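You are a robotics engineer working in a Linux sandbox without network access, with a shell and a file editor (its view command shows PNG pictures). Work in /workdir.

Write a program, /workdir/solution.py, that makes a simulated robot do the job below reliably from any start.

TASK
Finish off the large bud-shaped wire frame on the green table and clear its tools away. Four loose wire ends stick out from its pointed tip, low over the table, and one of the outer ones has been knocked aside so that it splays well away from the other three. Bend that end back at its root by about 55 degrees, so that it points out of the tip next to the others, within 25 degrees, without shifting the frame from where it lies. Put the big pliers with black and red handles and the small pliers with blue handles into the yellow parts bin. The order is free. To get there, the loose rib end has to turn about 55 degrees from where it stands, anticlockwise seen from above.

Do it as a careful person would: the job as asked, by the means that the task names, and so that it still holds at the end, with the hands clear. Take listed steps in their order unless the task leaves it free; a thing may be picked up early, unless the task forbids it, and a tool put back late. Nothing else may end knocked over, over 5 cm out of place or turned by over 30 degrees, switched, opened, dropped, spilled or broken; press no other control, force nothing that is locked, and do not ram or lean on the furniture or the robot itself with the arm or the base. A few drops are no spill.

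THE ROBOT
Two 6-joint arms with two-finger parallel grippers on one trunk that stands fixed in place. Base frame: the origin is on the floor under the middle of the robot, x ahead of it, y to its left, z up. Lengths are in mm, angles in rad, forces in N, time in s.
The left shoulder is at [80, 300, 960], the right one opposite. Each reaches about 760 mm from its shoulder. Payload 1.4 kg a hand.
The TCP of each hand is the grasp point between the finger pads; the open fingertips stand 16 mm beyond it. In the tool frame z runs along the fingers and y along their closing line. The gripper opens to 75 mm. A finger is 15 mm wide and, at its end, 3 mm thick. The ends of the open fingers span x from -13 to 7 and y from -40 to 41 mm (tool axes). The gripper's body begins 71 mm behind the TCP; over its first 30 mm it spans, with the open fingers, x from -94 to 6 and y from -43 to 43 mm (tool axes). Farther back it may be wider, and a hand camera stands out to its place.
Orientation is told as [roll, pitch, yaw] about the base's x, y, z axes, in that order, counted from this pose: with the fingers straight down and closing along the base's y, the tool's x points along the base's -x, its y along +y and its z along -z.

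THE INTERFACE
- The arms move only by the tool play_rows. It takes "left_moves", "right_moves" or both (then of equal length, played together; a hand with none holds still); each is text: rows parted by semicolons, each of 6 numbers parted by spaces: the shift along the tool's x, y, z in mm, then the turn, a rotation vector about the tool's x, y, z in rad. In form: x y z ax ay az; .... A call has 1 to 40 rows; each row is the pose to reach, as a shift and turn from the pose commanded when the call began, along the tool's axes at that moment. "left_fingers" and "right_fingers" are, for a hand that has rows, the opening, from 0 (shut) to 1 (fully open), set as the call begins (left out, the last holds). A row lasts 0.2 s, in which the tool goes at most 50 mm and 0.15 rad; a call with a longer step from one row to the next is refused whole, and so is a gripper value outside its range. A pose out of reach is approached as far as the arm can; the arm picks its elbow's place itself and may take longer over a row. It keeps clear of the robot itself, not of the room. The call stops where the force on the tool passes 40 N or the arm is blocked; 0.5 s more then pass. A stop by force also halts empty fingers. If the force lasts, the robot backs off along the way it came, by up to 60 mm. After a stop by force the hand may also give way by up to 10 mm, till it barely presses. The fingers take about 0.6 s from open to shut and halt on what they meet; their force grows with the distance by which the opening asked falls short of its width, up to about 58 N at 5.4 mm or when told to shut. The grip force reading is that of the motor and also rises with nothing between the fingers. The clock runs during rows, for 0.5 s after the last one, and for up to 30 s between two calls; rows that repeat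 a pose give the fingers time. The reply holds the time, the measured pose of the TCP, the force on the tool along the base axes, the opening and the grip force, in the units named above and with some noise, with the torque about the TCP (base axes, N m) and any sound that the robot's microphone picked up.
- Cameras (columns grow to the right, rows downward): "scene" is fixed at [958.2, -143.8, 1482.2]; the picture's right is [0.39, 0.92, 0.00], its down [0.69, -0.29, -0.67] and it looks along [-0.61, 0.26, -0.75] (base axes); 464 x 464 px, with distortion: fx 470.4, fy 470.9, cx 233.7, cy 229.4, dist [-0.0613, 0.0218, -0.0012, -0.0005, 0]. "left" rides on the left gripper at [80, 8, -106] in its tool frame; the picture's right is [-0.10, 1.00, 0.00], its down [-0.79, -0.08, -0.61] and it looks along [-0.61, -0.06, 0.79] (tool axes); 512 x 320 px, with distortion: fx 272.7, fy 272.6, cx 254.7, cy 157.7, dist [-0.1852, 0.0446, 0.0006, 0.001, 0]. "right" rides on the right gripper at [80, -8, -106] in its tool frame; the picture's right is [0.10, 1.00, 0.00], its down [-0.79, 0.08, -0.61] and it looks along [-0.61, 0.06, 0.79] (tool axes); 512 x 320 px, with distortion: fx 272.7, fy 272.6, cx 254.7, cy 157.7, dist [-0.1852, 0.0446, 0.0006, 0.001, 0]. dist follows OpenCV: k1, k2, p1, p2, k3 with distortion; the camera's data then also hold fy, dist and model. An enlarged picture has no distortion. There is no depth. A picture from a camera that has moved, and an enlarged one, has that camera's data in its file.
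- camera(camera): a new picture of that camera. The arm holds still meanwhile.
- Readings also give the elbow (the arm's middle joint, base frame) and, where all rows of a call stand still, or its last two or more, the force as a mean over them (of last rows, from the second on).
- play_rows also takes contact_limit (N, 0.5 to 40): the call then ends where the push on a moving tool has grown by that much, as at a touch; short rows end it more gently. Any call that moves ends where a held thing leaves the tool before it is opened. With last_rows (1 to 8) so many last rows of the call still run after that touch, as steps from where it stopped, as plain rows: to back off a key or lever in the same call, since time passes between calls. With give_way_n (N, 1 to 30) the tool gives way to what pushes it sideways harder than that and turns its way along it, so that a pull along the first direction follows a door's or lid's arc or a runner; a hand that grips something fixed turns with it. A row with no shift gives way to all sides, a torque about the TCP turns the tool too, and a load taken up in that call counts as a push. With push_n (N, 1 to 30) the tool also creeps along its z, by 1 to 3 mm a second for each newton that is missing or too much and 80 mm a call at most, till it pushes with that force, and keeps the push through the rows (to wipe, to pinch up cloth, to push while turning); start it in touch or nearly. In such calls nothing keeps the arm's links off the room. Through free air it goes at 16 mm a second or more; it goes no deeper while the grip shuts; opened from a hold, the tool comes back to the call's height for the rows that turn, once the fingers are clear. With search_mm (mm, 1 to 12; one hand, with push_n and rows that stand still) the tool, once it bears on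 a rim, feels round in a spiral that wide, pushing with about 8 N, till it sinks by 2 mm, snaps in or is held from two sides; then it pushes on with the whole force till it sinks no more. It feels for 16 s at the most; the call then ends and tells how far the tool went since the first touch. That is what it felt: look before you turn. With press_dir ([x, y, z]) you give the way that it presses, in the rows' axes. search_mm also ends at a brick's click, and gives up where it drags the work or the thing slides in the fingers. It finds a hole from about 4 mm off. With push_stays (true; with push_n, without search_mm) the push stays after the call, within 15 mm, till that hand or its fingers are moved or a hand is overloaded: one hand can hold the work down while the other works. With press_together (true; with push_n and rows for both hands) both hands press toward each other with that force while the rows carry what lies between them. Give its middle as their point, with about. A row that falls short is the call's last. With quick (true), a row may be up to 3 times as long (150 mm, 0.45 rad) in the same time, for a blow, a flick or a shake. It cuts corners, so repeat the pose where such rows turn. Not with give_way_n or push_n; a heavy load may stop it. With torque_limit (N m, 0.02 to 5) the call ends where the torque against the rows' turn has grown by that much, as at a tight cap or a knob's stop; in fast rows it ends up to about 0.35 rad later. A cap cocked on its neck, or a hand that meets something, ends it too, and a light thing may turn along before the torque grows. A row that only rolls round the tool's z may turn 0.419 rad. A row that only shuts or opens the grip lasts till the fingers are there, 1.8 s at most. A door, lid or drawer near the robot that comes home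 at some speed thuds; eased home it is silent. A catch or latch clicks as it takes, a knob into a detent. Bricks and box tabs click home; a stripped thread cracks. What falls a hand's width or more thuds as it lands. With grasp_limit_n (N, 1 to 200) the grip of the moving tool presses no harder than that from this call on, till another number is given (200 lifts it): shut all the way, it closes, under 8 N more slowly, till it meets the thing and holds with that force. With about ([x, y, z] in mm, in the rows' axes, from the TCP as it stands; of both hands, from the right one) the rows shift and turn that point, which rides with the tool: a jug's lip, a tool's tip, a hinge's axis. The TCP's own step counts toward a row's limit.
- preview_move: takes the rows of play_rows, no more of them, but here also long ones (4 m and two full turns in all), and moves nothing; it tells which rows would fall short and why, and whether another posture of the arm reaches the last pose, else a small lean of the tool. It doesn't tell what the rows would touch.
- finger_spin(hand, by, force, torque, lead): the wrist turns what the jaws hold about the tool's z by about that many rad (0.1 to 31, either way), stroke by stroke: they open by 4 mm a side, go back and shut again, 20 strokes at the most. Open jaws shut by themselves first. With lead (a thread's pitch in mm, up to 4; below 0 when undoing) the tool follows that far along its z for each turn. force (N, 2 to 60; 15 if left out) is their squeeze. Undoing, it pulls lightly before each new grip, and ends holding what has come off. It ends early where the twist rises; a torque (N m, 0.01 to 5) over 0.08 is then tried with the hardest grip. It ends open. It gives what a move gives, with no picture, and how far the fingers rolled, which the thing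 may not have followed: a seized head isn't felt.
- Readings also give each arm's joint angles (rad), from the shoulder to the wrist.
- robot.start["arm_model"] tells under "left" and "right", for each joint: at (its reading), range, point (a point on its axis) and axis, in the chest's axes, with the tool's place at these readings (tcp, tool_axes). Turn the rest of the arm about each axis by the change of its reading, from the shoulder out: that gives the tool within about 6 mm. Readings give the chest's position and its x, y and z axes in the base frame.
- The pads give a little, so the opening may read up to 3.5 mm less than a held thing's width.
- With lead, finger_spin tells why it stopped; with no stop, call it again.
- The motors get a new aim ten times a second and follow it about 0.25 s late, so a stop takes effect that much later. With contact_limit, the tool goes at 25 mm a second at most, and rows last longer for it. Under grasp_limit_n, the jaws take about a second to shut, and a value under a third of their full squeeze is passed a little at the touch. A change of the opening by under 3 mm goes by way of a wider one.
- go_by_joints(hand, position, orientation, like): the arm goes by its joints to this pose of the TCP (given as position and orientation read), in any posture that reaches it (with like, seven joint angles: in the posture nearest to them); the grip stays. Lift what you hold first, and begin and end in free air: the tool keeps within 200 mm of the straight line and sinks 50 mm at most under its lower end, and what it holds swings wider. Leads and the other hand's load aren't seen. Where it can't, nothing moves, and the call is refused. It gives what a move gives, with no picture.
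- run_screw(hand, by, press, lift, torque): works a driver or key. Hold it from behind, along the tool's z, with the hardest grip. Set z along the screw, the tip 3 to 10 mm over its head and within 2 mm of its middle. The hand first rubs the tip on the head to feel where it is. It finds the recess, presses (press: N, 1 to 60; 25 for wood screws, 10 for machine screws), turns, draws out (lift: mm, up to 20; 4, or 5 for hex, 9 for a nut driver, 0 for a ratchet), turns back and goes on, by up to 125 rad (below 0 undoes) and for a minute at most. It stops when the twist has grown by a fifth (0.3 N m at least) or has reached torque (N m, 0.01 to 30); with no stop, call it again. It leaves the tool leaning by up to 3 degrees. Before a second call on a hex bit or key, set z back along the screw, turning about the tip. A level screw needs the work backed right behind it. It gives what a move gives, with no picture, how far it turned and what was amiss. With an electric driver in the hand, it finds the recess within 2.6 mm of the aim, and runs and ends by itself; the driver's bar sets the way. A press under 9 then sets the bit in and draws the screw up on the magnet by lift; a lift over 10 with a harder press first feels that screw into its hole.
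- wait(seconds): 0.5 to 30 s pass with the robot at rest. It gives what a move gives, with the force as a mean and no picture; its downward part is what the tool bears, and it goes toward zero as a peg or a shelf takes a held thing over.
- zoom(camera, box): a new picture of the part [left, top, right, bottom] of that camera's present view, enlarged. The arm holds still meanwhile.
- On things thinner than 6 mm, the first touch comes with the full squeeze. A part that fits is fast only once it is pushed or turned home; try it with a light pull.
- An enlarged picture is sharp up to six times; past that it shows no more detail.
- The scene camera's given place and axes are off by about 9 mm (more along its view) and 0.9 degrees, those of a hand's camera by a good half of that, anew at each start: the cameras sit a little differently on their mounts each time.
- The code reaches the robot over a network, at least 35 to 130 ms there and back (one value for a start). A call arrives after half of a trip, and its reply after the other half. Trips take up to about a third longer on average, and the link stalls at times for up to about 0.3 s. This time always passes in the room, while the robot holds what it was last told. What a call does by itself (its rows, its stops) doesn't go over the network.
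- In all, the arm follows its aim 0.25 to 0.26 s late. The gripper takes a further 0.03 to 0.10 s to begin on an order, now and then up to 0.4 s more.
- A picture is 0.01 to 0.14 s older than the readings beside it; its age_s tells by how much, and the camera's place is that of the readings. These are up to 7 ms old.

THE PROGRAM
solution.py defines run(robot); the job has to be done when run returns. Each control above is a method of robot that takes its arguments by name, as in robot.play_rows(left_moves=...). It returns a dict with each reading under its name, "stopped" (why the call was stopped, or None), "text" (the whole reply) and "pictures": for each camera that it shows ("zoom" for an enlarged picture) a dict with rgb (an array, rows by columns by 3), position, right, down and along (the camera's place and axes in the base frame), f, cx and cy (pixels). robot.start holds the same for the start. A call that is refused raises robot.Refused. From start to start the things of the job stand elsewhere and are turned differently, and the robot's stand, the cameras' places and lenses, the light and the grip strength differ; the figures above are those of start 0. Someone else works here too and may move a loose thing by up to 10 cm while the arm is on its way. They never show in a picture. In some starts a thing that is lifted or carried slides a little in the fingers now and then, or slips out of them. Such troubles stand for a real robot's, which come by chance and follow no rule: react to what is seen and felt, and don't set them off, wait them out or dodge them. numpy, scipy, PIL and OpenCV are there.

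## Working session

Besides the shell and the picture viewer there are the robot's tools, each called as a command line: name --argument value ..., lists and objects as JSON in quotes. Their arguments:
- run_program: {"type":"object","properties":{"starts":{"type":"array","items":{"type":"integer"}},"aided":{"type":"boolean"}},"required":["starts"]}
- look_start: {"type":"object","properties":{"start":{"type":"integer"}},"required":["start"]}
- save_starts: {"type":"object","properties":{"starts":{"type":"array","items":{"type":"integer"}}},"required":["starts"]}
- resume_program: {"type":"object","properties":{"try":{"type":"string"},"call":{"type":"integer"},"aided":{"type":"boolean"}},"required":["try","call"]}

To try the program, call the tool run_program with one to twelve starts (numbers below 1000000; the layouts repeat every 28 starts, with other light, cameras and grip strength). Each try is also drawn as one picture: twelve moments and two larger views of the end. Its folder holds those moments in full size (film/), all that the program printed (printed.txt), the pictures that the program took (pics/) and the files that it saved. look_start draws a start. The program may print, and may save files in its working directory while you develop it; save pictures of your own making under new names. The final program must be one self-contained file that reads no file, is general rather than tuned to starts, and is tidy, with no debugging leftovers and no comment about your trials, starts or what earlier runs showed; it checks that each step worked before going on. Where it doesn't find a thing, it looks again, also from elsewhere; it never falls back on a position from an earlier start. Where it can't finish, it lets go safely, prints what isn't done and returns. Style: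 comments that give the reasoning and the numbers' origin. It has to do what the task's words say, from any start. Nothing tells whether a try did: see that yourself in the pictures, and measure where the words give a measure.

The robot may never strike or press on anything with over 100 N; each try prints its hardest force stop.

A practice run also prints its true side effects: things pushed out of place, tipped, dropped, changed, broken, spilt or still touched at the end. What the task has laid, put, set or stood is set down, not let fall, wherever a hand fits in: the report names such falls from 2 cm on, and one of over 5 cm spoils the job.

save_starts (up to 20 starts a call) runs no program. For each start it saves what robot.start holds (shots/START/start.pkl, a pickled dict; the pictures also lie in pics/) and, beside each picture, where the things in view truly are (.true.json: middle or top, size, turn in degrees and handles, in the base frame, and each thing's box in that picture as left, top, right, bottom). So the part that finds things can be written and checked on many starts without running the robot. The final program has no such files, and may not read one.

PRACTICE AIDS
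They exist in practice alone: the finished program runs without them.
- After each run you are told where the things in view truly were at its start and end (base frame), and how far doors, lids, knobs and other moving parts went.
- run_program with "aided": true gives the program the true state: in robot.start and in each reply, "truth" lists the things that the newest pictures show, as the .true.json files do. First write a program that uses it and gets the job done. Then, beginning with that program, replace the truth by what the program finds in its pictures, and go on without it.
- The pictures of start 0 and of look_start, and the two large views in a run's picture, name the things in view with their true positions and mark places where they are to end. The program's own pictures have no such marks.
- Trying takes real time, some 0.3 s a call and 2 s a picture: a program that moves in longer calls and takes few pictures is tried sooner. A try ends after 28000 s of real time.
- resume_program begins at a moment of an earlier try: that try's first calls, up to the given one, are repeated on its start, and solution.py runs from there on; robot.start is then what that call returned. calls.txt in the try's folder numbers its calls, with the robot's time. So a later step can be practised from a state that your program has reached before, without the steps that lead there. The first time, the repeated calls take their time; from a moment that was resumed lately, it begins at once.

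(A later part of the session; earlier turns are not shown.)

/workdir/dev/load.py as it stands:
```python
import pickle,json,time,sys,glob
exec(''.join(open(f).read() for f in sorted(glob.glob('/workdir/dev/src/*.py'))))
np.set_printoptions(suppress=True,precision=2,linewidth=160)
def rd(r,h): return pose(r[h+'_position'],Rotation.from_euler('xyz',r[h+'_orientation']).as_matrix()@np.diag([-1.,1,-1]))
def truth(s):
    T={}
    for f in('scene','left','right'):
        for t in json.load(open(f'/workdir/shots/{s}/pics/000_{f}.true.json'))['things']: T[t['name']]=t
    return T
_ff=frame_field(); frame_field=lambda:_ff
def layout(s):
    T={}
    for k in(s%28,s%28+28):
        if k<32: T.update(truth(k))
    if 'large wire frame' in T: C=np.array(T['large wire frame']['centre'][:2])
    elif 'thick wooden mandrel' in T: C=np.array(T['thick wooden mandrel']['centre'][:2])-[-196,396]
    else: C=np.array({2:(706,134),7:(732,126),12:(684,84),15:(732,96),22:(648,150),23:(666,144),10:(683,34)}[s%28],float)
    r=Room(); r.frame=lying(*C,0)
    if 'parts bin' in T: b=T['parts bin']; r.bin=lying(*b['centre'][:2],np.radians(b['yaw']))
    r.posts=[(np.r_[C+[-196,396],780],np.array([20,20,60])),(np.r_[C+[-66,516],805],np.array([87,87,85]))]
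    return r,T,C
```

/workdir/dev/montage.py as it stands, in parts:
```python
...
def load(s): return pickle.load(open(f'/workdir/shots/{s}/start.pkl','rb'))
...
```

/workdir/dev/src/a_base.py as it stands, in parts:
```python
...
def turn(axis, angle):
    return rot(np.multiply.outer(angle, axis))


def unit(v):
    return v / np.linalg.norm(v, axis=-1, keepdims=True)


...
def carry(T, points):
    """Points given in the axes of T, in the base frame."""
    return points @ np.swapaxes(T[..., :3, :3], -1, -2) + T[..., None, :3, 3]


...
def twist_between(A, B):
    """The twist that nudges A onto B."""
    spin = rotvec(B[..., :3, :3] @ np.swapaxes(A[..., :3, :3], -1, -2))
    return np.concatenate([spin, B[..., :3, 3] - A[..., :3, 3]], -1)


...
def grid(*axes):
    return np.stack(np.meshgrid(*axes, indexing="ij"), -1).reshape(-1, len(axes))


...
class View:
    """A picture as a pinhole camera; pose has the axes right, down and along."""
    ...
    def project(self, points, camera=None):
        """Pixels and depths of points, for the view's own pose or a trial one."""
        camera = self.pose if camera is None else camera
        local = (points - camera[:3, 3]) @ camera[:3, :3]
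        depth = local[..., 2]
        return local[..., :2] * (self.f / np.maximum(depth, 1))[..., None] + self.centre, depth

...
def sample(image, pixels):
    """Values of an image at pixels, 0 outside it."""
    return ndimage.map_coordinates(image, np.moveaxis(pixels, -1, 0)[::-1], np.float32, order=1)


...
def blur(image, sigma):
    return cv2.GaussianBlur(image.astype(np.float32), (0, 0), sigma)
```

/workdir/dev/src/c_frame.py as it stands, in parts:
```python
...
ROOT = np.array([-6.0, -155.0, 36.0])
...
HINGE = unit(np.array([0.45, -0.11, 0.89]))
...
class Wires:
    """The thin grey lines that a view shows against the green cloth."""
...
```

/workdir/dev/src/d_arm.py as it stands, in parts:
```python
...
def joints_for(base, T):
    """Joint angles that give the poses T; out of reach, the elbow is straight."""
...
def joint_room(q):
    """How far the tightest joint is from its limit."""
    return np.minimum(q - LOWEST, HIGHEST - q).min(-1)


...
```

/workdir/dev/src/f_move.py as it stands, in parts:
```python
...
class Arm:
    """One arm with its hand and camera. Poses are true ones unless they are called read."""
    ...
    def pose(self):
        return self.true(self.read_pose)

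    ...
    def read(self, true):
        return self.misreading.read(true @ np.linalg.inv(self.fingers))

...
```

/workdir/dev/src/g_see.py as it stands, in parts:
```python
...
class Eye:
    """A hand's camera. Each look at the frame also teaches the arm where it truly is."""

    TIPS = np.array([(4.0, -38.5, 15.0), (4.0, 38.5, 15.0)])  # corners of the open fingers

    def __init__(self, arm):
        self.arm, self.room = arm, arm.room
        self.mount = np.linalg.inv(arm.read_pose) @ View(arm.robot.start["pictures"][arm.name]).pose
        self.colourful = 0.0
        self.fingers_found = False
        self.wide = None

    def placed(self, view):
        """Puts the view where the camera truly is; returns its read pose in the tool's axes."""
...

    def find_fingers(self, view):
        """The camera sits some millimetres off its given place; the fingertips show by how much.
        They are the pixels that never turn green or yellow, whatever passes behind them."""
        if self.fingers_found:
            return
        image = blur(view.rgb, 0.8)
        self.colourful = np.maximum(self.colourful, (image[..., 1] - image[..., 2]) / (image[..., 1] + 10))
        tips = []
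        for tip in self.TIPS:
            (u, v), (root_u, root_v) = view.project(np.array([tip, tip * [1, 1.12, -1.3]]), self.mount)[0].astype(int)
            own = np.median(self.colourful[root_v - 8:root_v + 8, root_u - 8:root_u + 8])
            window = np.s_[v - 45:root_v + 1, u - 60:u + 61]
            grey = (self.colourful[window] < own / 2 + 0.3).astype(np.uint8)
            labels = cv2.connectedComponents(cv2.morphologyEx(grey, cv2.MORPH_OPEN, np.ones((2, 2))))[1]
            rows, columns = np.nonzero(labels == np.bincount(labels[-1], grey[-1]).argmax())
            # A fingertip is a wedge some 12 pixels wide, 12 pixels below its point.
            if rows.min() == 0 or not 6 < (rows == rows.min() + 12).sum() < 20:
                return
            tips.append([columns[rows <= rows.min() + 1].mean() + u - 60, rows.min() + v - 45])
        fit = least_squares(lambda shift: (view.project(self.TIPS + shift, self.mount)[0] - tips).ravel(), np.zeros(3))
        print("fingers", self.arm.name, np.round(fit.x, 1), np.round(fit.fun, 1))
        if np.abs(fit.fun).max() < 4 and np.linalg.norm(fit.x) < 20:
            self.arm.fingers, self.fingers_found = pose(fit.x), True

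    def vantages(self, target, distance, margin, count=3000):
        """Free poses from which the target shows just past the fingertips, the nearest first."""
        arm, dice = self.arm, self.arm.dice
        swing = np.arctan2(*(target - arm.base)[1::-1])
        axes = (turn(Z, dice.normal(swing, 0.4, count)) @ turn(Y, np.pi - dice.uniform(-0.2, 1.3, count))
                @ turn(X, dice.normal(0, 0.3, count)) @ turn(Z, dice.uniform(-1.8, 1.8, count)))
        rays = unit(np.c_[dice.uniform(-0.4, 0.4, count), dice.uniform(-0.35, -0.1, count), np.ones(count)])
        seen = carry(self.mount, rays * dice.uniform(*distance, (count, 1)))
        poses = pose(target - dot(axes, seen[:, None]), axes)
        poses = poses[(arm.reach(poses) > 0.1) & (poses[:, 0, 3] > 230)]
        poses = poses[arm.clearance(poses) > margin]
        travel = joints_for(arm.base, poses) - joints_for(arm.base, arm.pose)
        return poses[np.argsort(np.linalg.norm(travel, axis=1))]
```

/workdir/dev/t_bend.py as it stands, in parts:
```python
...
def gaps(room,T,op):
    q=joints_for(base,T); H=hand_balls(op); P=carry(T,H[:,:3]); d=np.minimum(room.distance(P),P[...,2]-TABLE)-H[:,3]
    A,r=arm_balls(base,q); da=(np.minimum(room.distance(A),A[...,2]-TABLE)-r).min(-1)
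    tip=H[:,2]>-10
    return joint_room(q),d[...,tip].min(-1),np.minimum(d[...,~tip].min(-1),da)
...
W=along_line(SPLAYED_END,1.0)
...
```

View /workdir/viz/a.png

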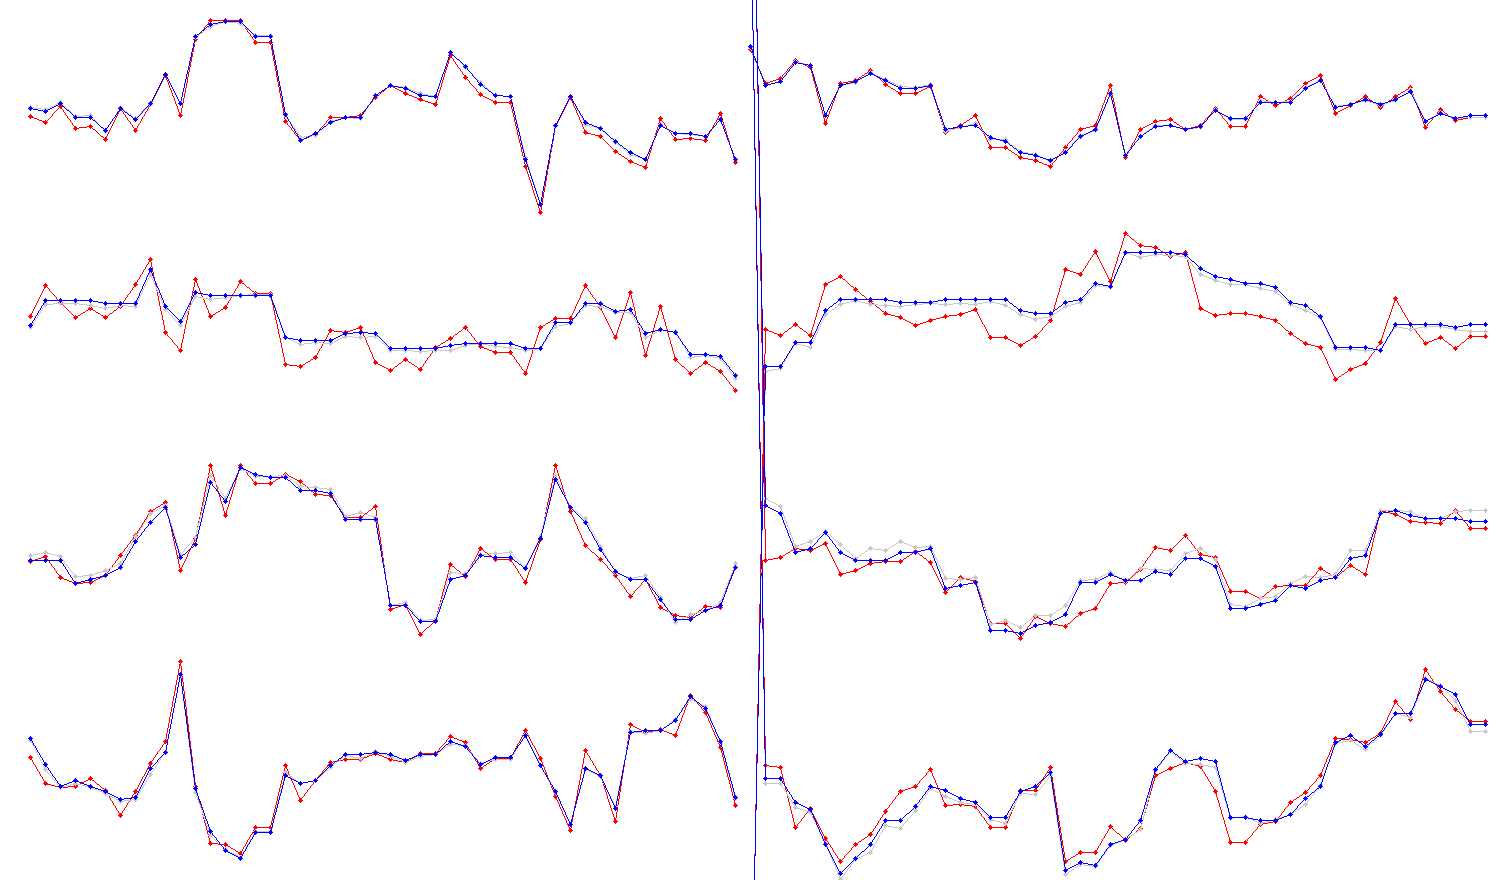

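```bash
cd /workdir/dev; cat > t_fr3.py <<'E'
exec(open('/workdir/dev/load.py').read())
base=np.array([60,-300,960.])
for s in (13,6):
    L=pickle.load(open(f'/workdir/runs/009_start{s}/log.pkl','rb'))
    qc=np.array([joints_for(base,l[0]) for l in L])*1000; qm=np.array([joints_for(base,l[1]) for l in L])*1000; qr=np.array([l[2][[0,1,3,4,5,6]] for l in L])*1000
    qr[:,4]=qm[:,4]; lag=qc-qr; dq=np.diff(qr,axis=0,prepend=qr[:1]); F=np.array([l[3] for l in L])
    S=np.zeros_like(dq)
    for i in range(1,len(L)): S[i]=np.clip(S[i-1]+dq[i]/1.5,-1,1)
    E=np.array([twist_between(l[0],l[1]) for l in L])*([1000]*3+[1]*3)
    for sl in (slice(4,50),slice(53,None)):
        print(s,'cart err sd',E[sl].std(0).round(1),'mean',E[sl].mean(0).round(1))
        for j in (0,2,3,4,5):
            A=np.c_[S[sl,j],lag[sl,1],dq[sl,j],np.ones(len(S[sl]))]; x=np.linalg.lstsq(A,lag[sl,j],rcond=None)[0]
            print('  j',j,x,'res',(lag[sl,j]-A@x).std().round(1))
    if s==6:
        for i in range(52,82): print(i,lag[i,1:4].round(),dq[i,1:4].round(),E[i,[1,3,5]].round(1),F[i,[0,2]])
E
python3 t_fr3.py
```

```text
13 cart err sd [ 3.8 12.1  5.4  2.   1.6  4.2] mean [ 0.1  5.2  0.6 -1.   0.4 -1.8]
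  j 0 [ 3.72 -0.   -0.   -0.14] res 1.7
  j 2 [ 5.57 -0.14  0.02 -1.33] res 5.9
  j 3 [-1.48  0.14  0.18  0.36] res 4.2
  j 4 [3.   0.01 0.03 0.7 ] res 2.5
  j 5 [ 1.67 -0.04  0.09 -0.18] res 2.4
13 cart err sd [ 3.3 13.9  5.6  1.1  2.4  7.9] mean [ 0.4  5.2 -0.6 -0.3 -0.4 -3.9]
  j 0 [2.79 0.01 0.08 0.51] res 1.8
  j 2 [ 0.6   0.06 -0.12 -4.87] res 8.5
  j 3 [1.16 0.08 0.04 3.94] res 7.3
  j 4 [ 2.22 -0.03  0.14 -0.43] res 3.0
  j 5 [ 1.96 -0.02  0.08  0.06] res 2.8
6 cart err sd [ 3.5 11.8  4.9  1.6  1.2  3.8] mean [-1.   4.2 -0.1 -0.6  0.9 -1.5]
  j 0 [ 2.77 -0.02 -0.02 -2.1 ] res 1.7
  j 2 [ 2.05 -0.17  0.14 -0.63] res 4.0
  j 3 [0.27 0.18 0.11 0.76] res 3.7
  j 4 [2.7  0.01 0.05 1.87] res 2.4
  j 5 [ 2.21 -0.07  0.13 -2.09] res 2.7
6 cart err sd [ 4.  13.7  6.1  1.   2.   7.8] mean [-0.5  5.6 -0.9  0.  -0.1 -3.9]
  j 0 [ 2.63  0.03  0.01 -0.1 ] res 1.5
  j 2 [-0.28 -0.25 -0.02 -1.63] res 6.7
  j 3 [ 4.31  0.15 -0.05  0.64] res 6.7
  j 4 [ 3.2  -0.03  0.01  1.14] res 3.8
  j 5 [ 2.29 -0.05  0.13  1.  ] res 3.3
52 [ 19. -27.   7.] [ 0. -5.  0.] [ 1.  -2.8  1. ] [-8.2 -1. ]
53 [ 11.   2. -15.] [ 15. -24. -15.] [ 1.7 -1.5  4.4] [-5.7  0.2]
54 [ 4. -1.  0.] [ 0.  2. -4.] [-3.6 -0.3  2.9] [0.1 1.4]
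55 [16. -7.  4.] [ 20.  10. -22.] [-10.6  -0.8   9.2] [0.  2.3]
56 [ 14. -14.   7.] [  7. -12. -18.] [-10.5  -0.7   4.6] [0.1 1. ]
57 [ 6. -7.  9.] [ 0. -5.  9.] [-6.9  0.9  2. ] [-1.4 -0.2]
58 [-1. -2.  7.] [0. 0. 9.] [-2.1  1.1 -0.9] [0.5 0.3]
59 [-9. -1.  6.] [ 0.  0. 15.] [ 4.4  1.1 -5.1] [5.5 0.2]
60 [-10.  -6.  18.] [-2.  5.  0.] [-0.9  1.8 -6.1] [7.2 0.3]
61 [-15.   0.  12.] [0. 0. 9.] [ 1.9  1.8 -7.3] [6.5 0.7]
62 [-11.  -8.  11.] [ 0.  2. 12.] [ 7.2  0.5 -8.8] [ 0.9 -1.4]
63 [-11.  -2. -10.] [  2. -25.  -2.] [18.8 -1.6 -9.8] [-1.  -1.6]
64 [-9.  5. -4.] [ 0.  2. -5.] [ 4.4  0.  -4. ] [2.4 0.8]
65 [-7.  1. -2.] [ 0.  2. -3.] [ 5.1 -0.6 -2.8] [ 2.8 -0.1]
66 [-24.   4.  -7.] [  0. -30.  -9.] [ 23.7  -0.5 -14.7] [-1.1 -1.3]
67 [-24.   4.  -7.] [0. 0. 0.] [ 21.9  -0.4 -14.2] [ 0.4 -2. ]
68 [-22.  -3.   1.] [-7. -2. 16.] [ 19.2   0.1 -15.4] [-0.3 -2.5]
69 [-14.   6.  -3.] [-2.  5.  3.] [11.   1.1 -6.8] [ 1.1 -0.8]
70 [-4. -0.  3.] [0. 2. 9.] [ 3.6  0.3 -2.6] [-1.3 -0.1]
71 [21. -7.  5.] [  7.   5. -61.] [-17.6  -1.5  11.2] [-10.8  -0.6]
72 [ 15. -20.   6.] [ 2. 20.  5.] [-3.4 -1.9  3.5] [-7.4 -0.8]
73 [ 19. -16.   8.] [10.  0. -2.] [-12.6  -1.5   7. ] [-8.1  0.7]
74 [ 3. -6. 11.] [-2.  5. 13.] [-9.6  0.4  0.8] [2.7 0.5]
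75 [12. -1. -1.] [21. -4.  3.] [-13.7  -0.4   6.7] [-2.3  0.2]
76 [ 4.  7. -5.] [ 0.  0. 12.] [-6.7  0.3  4.5] [-4.  -0.4]
77 [ 3. 15. -4.] [ 0.  6. 32.] [-14.1   1.7   7.9] [-0.4 -0.2]
78 [ -2.  15. -12.] [ 0. -2. 12.] [-0.5  0.   3.4] [ 2.2 -0.2]
79 [ 1. 14. -1.] [-1. 10. -7.] [-12.6   1.5   6.5] [0.4 0.7]
80 [-25.   3.  -5.] [-9.  0.  2.] [ 28.2  -0.2 -15. ] [ 4.7 -2. ]
81 [-24.   6. -19.] [-5. -5. -2.] [ 36.6  -0.8 -15.5] [ 0.9 -2.6]
```

```bash
cd /workdir/dev; cat > t_bin.py <<'E'
exec(open('/workdir/dev/load.py').read())
ims=[]
for s,h in ((0,'scene'),(1,'scene'),(9,'scene'),(14,'scene'),(20,'scene'),(25,'scene'),(0,'right'),(12,'left')):
    room,T,C=layout(s); S=pickle.load(open(f'/workdir/shots/{s}/start.pkl','rb')); v=View(S['pictures'][h])
    P=carry(room.bin,grid([-75,75],[-117.5,117.5],[0,125])); uv=v.project(P)[0]; c=uv.mean(0); r=np.abs(uv-c).max()*1.15
    k=190/r; im=cv2.warpAffine(v.rgb,np.array([[k,0,190-k*c[0]],[0,k,190-k*c[1]]]),(380,380),flags=cv2.INTER_CUBIC); uv=((uv-c)*k+190).astype(int)
    im=np.clip(im*(200/np.percentile(im,97)),0,255).astype(np.uint8)
    for a in range(8):
        for b in(1,2,4):
            if a&b: cv2.line(im,uv[a],uv[a-b],(255,0,255),1)
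    ims.append(im[...,::-1])
cv2.imwrite('/workdir/viz/a.png',np.vstack([np.hstack(ims[:4]),np.hstack(ims[4:])]))
E
rm ../viz/a.png; python3 t_bin.py
```

```text
(no output)
```

View /workdir/viz/a.png

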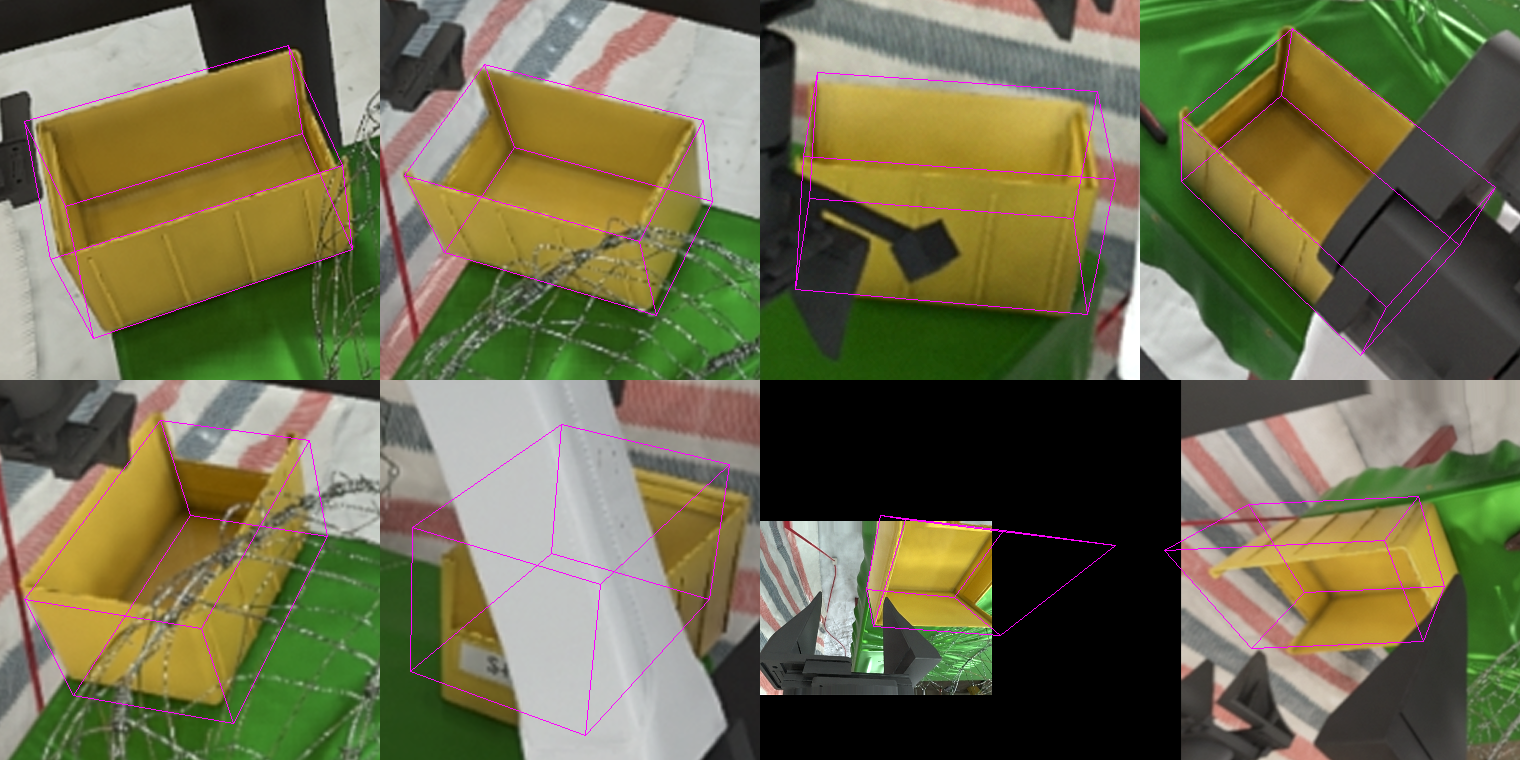

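```bash
cd /workdir/dev; cat > t_bend3.py <<'E'
exec(open('/workdir/dev/t_bend.py').read().split('for S_')[0])
S_=69
for s in (0,1,6,9,11,13,20,24):
    room,T,C=layout(s)
    c=W[S_]; way=unit(W[-1]-W[S_-8]); push=unit(np.cross(HINGE,c-ROOT))
    up=unit(np.cross(way,push)); B=np.array([np.cross(up,-way),up,-way]).T
    G=grid(np.radians(np.arange(-180,180,4)),np.radians(np.arange(-110,111,4)),[-.2,0,.2])
    R0=turn(way,G[:,0])@turn(B[:,0],G[:,2])@B@turn(Y,G[:,1]); line='%d: '%s
    for th in np.radians([0,15,30,45,57]):
      R=turn(HINGE,th)@R0; cc=carry(room.frame,(ROOT+turn(HINGE,th)@(c-ROOT))[None])[0]; P=pose(cc-R@np.array([-3,0,7]),R)
      k=joint_room(joints_for(base,P))>0.05; P=P[k]
      j,ft,bd=gaps(room,P,22 if th==0 else 2); sc=np.minimum(2*ft,bd); n=sc.argmax(); z=P[n,:3,2]
      line+='| t%.0f b%.0f %s az%.0f ti%.0f n%d '%(ft[n],bd[n],np.degrees(G[k][n]).round().astype(int),np.degrees(np.arctan2(z[1],z[0])),np.degrees(np.arccos(-z[2])),(sc>8).sum())
    print(line)
E
time python3 t_bend3.py
```

```text
0: | t10 b25 [-164  -66  -11] az84 ti73 n104 | t30 b32 [-164  -46  -11] az79 ti70 n109 | t37 b34 [ 76  30 -11] az74 ti60 n266 | t28 b36 [76 26 11] az68 ti55 n300 | t15 b26 [160  30 -11] az54 ti58 n197 
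1: | t11 b28 [-164  -66    0] az82 ti77 n373 | t30 b45 [-160  -38  -11] az71 ti64 n466 | t39 b38 [52 18  0] az60 ti67 n378 | t27 b28 [168  18 -11] az49 ti61 n217 | t14 b29 [168  30 -11] az49 ti60 n138 
6: | t10 b21 [-168  -62  -11] az80 ti74 n36 | t30 b25 [-168  -46  -11] az78 ti73 n25 | t40 b22 [-168  -30  -11] az77 ti73 n82 | t28 b24 [-24 -34  11] az39 ti49 n124 | t15 b26 [160  30 -11] az54 ti58 n86 
9: | t11 b15 [40 30 11] az43 ti46 n30 | t31 b2 [32 42 11] az75 ti58 n0 | t35 b-8 [84 34 11] az55 ti41 n0 | t29 b0 [144  22 -11] az56 ti57 n0 | t20 b20 [128  34 -11] az72 ti51 n19 
11: | t10 b25 [-164  -66  -11] az84 ti73 n93 | t31 b44 [-156  -50  -11] az84 ti66 n63 | t40 b27 [-160  -34  -11] az80 ti70 n178 | t28 b27 [84 22 11] az60 ti57 n213 | t15 b26 [160  30 -11] az54 ti58 n139 
13: | t10 b25 [-164  -66  -11] az84 ti73 n194 | t30 b31 [-164  -46  -11] az79 ti70 n239 | t37 b37 [ 68  34 -11] az79 ti61 n417 | t28 b38 [76 30 11] az71 ti52 n476 | t15 b26 [160  30 -11] az54 ti58 n366 
20: | t10 b18 [36 54 11] az76 ti51 n30 | t32 b18 [60 46 11] az74 ti39 n18 | t34 b-1 [80 42 11] az67 ti36 n0 | t31 b13 [132  22 -11] az62 ti57 n10 | t20 b22 [-52 -46  11] az68 ti39 n77 
24: | t10 b21 [-168  -62  -11] az80 ti74 n27 | t30 b22 [-168  -42  -11] az75 ti71 n17 | t36 b20 [104  18 -11] az59 ti59 n84 | t28 b24 [-24 -34  11] az39 ti49 n129 | t15 b26 [160  30 -11] az54 ti58 n99 
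real	0m8.679s
user	0m8.886s
sys	0m0.791s
```

```bash
cd /workdir/dev; cat >> load.py <<'E'
def pic(run,n):
    f=glob.glob(f'/workdir/runs/{run}/pics/{n:03d}_*.png')[-1]; d=json.load(open(f[:-4]+'.json'))
    d={k:np.array(v) if isinstance(v,list) else v for k,v in d.items()}; d['rgb']=cv2.imread(f)[...,::-1].copy(); return d
E
cat ../runs/008_start13/pics/008_right.json; cat > t_f.py <<'E'
exec(open('/workdir/dev/load.py').read())
S=pickle.load(open('/workdir/shots/13/start.pkl','rb'))
class R: start=S
room,T,C=layout(13); arm=Arm(R,'right',room); eye=Eye(arm)
v=View(pic('008_start13',8)); eye.find_fingers(v)
im=cv2.cvtColor(np.clip(eye.colourful*300,0,255).astype(np.uint8),cv2.COLOR_GRAY2BGR)
for tip in eye.TIPS:
    for p in v.project(np.array([tip, tip * [1, 1.12, -1.3]]), eye.mount)[0].astype(int): cv2.circle(im,p,3,(0,0,255))
w=Wires(v,280); z=View(pic('008_start13',9)); w2=Wires(z,280)
g=lambda w:cv2.cvtColor(np.clip(w.strength*400+(w.gap==0)*60,0,255).astype(np.uint8),cv2.COLOR_GRAY2BGR)
cv2.imwrite('/workdir/viz/a.png',np.vstack([np.hstack([im[130:400,200:712],g(w)[130:400,200:712]]),np.hstack([z.rgb[...,::-1],g(w2)])]))
E
rm ../viz/a.png; python3 t_f.py
```

```text
{"position": [490.1, -380.2, 900.7], "right": [-0.9841, 0.1735, 0.0368], "down": [0.077, 0.2315, 0.9698], "along": [0.1597, 0.9572, -0.2412], "f": 272.7, "cx": 254.7, "cy": 157.7, "fy": 272.6, "dist": [-0.1852, 0.0446, 0.0006, 0.001, 0], "model": "radial", "age_s": 0.025}
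```

View /workdir/viz/a.png

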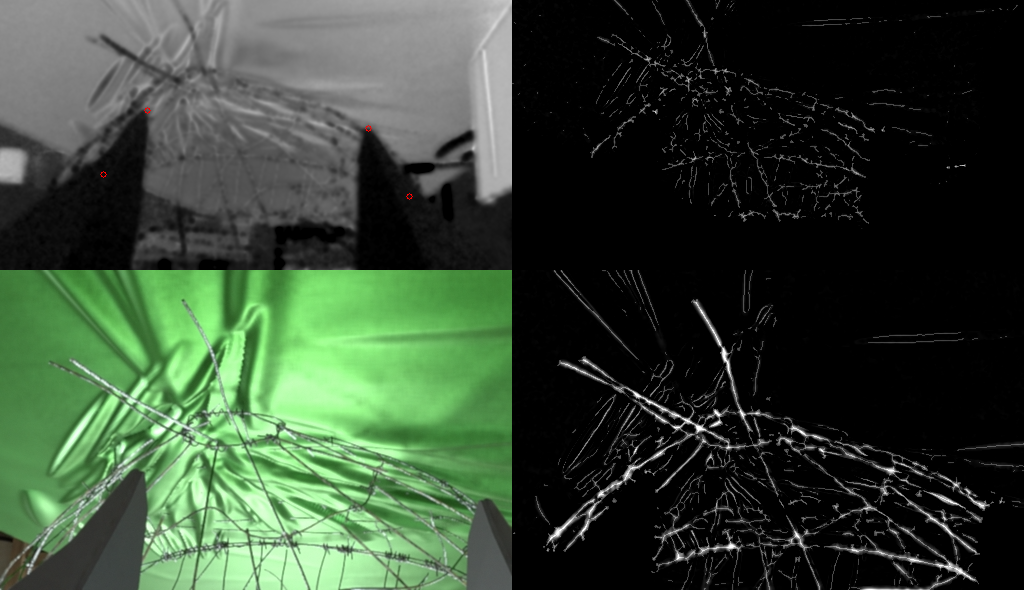

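```bash
cd /workdir/dev; python3 - <<'E'
s=open('src/g_see.py').read()
a=s.index('    def find_fingers'); b=s.index('    def vantages')
s=s[:a]+'''    def find_fingers(self, view):
        """The camera sits some millimetres off its given place; the fingers show by how much.
        Slide their outline in space till it has grey inside and green or yellow outside."""
        image = blur(view.rgb, 0.8)
        colourful = np.clip((image[..., 1] - image[..., 2]) / (image[..., 1] + 10), 0, 0.6)
        # The face that the camera sees is a wedge, 3 mm wide at the tip and 9 mm at z = -10.
        z = np.linspace(12, -10, 8)
        edge = np.r_[np.c_[0 * z, z], np.c_[3 + 0.24 * (15 - z), z], [(1.5, 15)] * 4]
        outward = np.repeat([(-1, 0), (1, 0), (0, 1.8)], (8, 8, 4), 0)
        outline = np.array([[[(4, side * (y + self.arm.opening / 2), z) for y, z in edge + s * outward]
                             for side in (-1, 1)] for s in (1, -1)])
        shift = np.zeros(3)
        for steps in np.arange(-15, 15.1, 1.5), np.arange(-2, 2.1, 0.4):
            shifts = shift + grid(steps, steps, steps)
            outside, inside = sample(colourful, view.project(
                outline[:, None] + shifts[:, None, None], self.mount)[0])
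            contrast = (outside - inside).mean(2)
            best = contrast.sum(1).argmax()
            shift = shifts[best]
        self.finger_shifts.append((contrast[best].min(), shift))
        clearest = max(quality for quality, _ in self.finger_shifts)
        self.fingers_found = clearest > 0.25
        if self.fingers_found:
            self.arm.fingers = pose(np.median([shift for quality, shift in self.finger_shifts
                                               if quality > 0.8 * clearest], 0))

'''+s[b:]
s=s.replace("        self.colourful = 0.0\n","        self.finger_shifts = []\n").replace('''    TIPS = np.array([(4.0, -38.5, 15.0), (4.0, 38.5, 15.0)])  # corners of the open fingers

''','')
open('src/g_see.py','w').write(s)
E
cat > t_f.py <<'E'
exec(open('/workdir/dev/load.py').read())
A=[]
for f in sorted(glob.glob('/workdir/runs/00[67]*/log.pkl')):
    L=pickle.load(open(f,'rb'))
    class R: start={**L[0]}
    for h in('right','left'):
        P=[r['pictures'][h] for r in L if h in r.get('pictures',{})][:8]
        if len(P)<4: continue
        eye=Eye(Arm(R,h,None))
        for p in P: eye.find_fingers(View(p))
        print(f[14:25],h,eye.arm.fingers[:3,3],' '.join('%.2f%s'%(q,np.round(s-eye.arm.fingers[:3,3]).astype(int)) for q,s in eye.finger_shifts[:5])); A.append(eye.arm.fingers[:3,3])
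print(np.mean(A,0),np.std(A,0))
E
time python3 t_f.py
```

```text
006_start0/ right [0. 0. 0.] -0.00[ 10  -8 -17] 0.20[-4  0  6] 0.24[-3  0  6] 0.18[-4  0  6] 0.25[-3  0  6]
006_start1/ right [0. 0. 0.] -0.00[  4  -4 -11] 0.23[-6  3  5] 0.25[-6  3  6] 0.19[-7  3  5] 0.23[-6  3  6]
006_start11 right [0. 0. 0.] 0.00[12 -8 -9] 0.25[ 1 -1  8] 0.22[ 0  0 10] 0.18[ 1 -1  8] 0.16[ 1 -1  8]
006_start14 right [0. 0. 0.] 0.02[ 2 -1  0] 0.14[-3  1  8] 0.20[ 1 -1  2] 0.15[ 0 -1  4] 0.21[ 1 -1  3]
006_start16 right [-7.15  1.9  -1.85] 0.25[0 0 0] 0.22[0 0 0] 0.23[0 0 0] 0.18[0 0 0] 0.25[0 0 0]
006_start19 right [ 5.3  1.1 -2.6] 0.02[ 1 -1 -1] 0.26[0 0 0] 0.25[0 0 0] 0.20[0 0 0] 0.25[0 0 0]
006_start25 right [0.4 2.2 2.6] -0.01[ 11  -7 -18] 0.08[-4  2  5] 0.14[0 0 0] 0.17[0 0 0] 0.26[0 0 0]
006_start27 right [0. 0. 0.] 0.00[  5  -7 -17] 0.17[-11   1   5] 0.19[-10   1   4] 0.17[-11   1   4] 0.20[-10   1   5]
006_start3/ right [0. 0. 0.] 0.03[-1  1 -1] 0.09[-4  3  4] 0.20[-2  1  1] 0.19[-3  1  2] 0.25[-3  1  2]
006_start4/ right [ 2.2  3.4 -3.5] 0.02[ 1 -1 -3] 0.23[0 0 0] 0.23[0 0 0] 0.16[-1  0  2] 0.26[ 0  0 -1]
007_start11 right [0. 0. 0.] 0.00[12 -8 -9] 0.06[  9   6 -15] 0.07[2 0 7] 0.11[ 1 -1  8] 0.05[2 0 7]
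007_start11 left [0. 0. 0.] 0.25[-1  4  4] 0.16[-2  4  6] 0.10[-2  5  5] 0.20[-2  4  6] 0.03[-5  5 12]
007_start4/ right [0. 0. 0.] 0.02[ 3  3 -6] 0.06[ 2  3 -6] 0.04[ 1  3 -4] 0.07[10  2 17] 0.10[13  0 15]
007_start4/ left [0. 0. 0.] 0.24[ 1 -2 -3] 0.19[ 0 -2 -3] 0.23[ 0 -2 -3] 0.21[ 0 -2 -3] 0.01[  9  -5 -10]
[ 0.05  0.61 -0.38] [2.45 1.07 1.39]
real	0m5.995s
user	0m6.665s
sys	0m0.832s
```

```bash
cd /workdir/dev; cat > t_f2.py <<'E'
exec(open('/workdir/dev/load.py').read())
S=pickle.load(open('/workdir/shots/13/start.pkl','rb'))
class R: start=S
eye=Eye(Arm(R,'right',None)); ims=[]
for wn,n in((27,28),(27,27),(8,9),(8,8)):
    w=View(pic('008_start13',wn)); v=View(pic('008_start13',n)); M=eye.mount@np.linalg.inv(w.pose)@v.pose
    y0,y1=(-28,28) if wn==27 else(-56,-20)
    ys,zs=np.arange(y0,y1,1/8),np.arange(26,-26,-1/8); P=np.stack(np.broadcast_arrays(4.,ys[None],zs[:,None]),-1)
    im=cv2.remap(v.rgb,v.project(P,M)[0].astype(np.float32),None,cv2.INTER_CUBIC)[...,::-1].copy(); im=(255*(im/255)**.6).astype(np.uint8)
    for y in range(y0//5*5,y1,5): im[::6,int((y-y0)*8)%im.shape[1]]=(0,0,255); cv2.putText(im,str(y),(int((y-y0)*8),10),0,.35,(0,0,0))
    for z in range(-25,26,5): im[int((26-z)*8),::6]=(0,0,255); cv2.putText(im,str(z),(0,int((26-z)*8)),0,.35,(0,0,0))
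    ims.append(im)
cv2.imwrite('/workdir/viz/a.png',np.hstack(ims))
E
rm ../viz/a.png; python3 t_f2.py
```

```text
(no output)
```

View /workdir/viz/a.png

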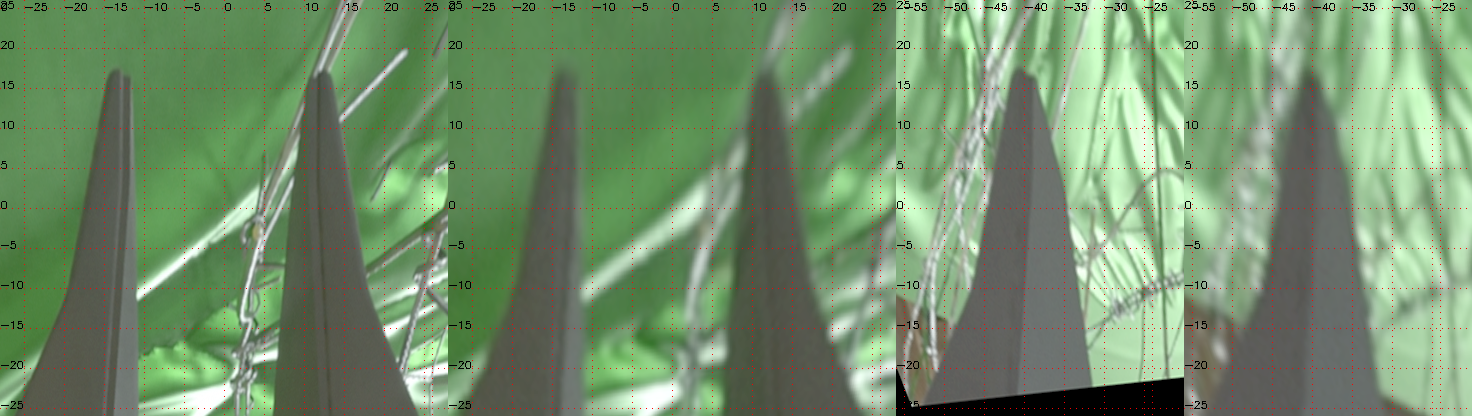

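```bash
cd /workdir/dev; python3 - <<'E'
s=open('src/g_see.py').read()
a=s.index('        # The face that the camera sees'); b=s.index('        shift = np.zeros(3)')
s=s[:a]+'''        # The camera sees a finger bounded by its pad's far edge, its back and its tip.
        edge = np.vstack([np.linspace((2, 0, 16), (-12, 0, 15), 8),
                          np.linspace((4, 3.6, 12), (4, 7, -10), 8), [(4, 1.5, 16)] * 4])
        outward = np.repeat([(0, -1.2, 0), (0, 1.2, 0), (0, 0, 2)], (8, 8, 4), 0)
        outline = np.array([[(edge + s * outward + Y * self.arm.opening / 2) * [1, side, 1]
                             for side in (-1, 1)] for s in (1, -1)])
'''+s[b:]
open('src/g_see.py','w').write(s)
E
python3 t_f.py
```

```text
006_start0/ right [-1.1  0.4  2.2] 0.01[ 10  -6 -17] 0.31[0 0 0] 0.38[0 0 0] 0.32[ 0  0 -2] 0.41[0 0 0]
006_start1/ right [-3.7   2.6   1.45] 0.01[ 3 -2 -5] 0.37[0 0 0] 0.37[0 0 0] 0.31[ 0  0 -2] 0.34[0 0 0]
006_start11 right [ 3.6 -1.1  3.9] 0.01[ 1  0 -1] 0.37[0 0 0] 0.24[0 0 0] 0.32[0 0 0] 0.22[0 0 0]
006_start14 right [ 3.55 -1.1  -2.2 ] 0.02[ 0  0 -1] 0.07[0 0 0] 0.30[0 0 0] 0.22[-1  0  0] 0.33[0 0 0]
006_start16 right [-4.5  1.9 -6.2] 0.37[0 0 0] 0.35[0 0 0] 0.36[0 0 0] 0.28[0 0 0] 0.41[0 0 0]
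006_start19 right [ 7.5  1.1 -6.4] 0.02[ 2 -1 -3] 0.38[0 0 0] 0.36[0 0 0] 0.30[0 0 0] 0.39[0 0 0]
006_start25 right [ 2.6  2.3 -1.4] 0.01[  7  -5 -12] 0.07[ 0  0 -1] 0.29[0 0 0] 0.31[0 0 0] 0.42[0 0 0]
006_start27 right [-8.05  1.1   0.55] 0.01[ 5 -3 -7] 0.28[0 0 0] 0.30[0 0 0] 0.27[0 0 0] 0.32[0 0 0]
006_start3/ right [-0.   1.5 -2.6] 0.01[ 3 -2 -6] 0.15[ 0  0 -1] 0.33[0 0 0] 0.28[0 0 0] 0.37[0 0 0]
006_start4/ right [ 4.5   3.4  -8.05] 0.01[ 2 -1 -3] 0.40[0 0 0] 0.39[0 0 0] 0.34[ 0  0 -1] 0.38[0 0 0]
007_start11 right [0. 0. 0.] 0.01[ 5 -2  3] 0.07[-4  0  6] 0.10[3 0 4] 0.11[ 4 -1  5] 0.06[5 0 2]
007_start11 left [0.4 4.5 1.1] 0.39[ 0  0 -1] 0.24[0 0 1] 0.10[ 0  0 -1] 0.32[0 0 1] 0.02[-2  0  5]
007_start4/ right [0. 0. 0.] 0.01[  6   2 -11] 0.06[  4   2 -11] 0.06[-11  13  13] 0.07[11  1 13] 0.05[-2  6 -1]
007_start4/ left [ 3.  -1.1 -7.7] 0.39[0 0 0] 0.29[0 0 1] 0.30[0 0 0] 0.33[0 0 0] 0.11[-2 16 20]
[ 0.56  1.11 -1.81] [3.91 1.66 3.73]
```

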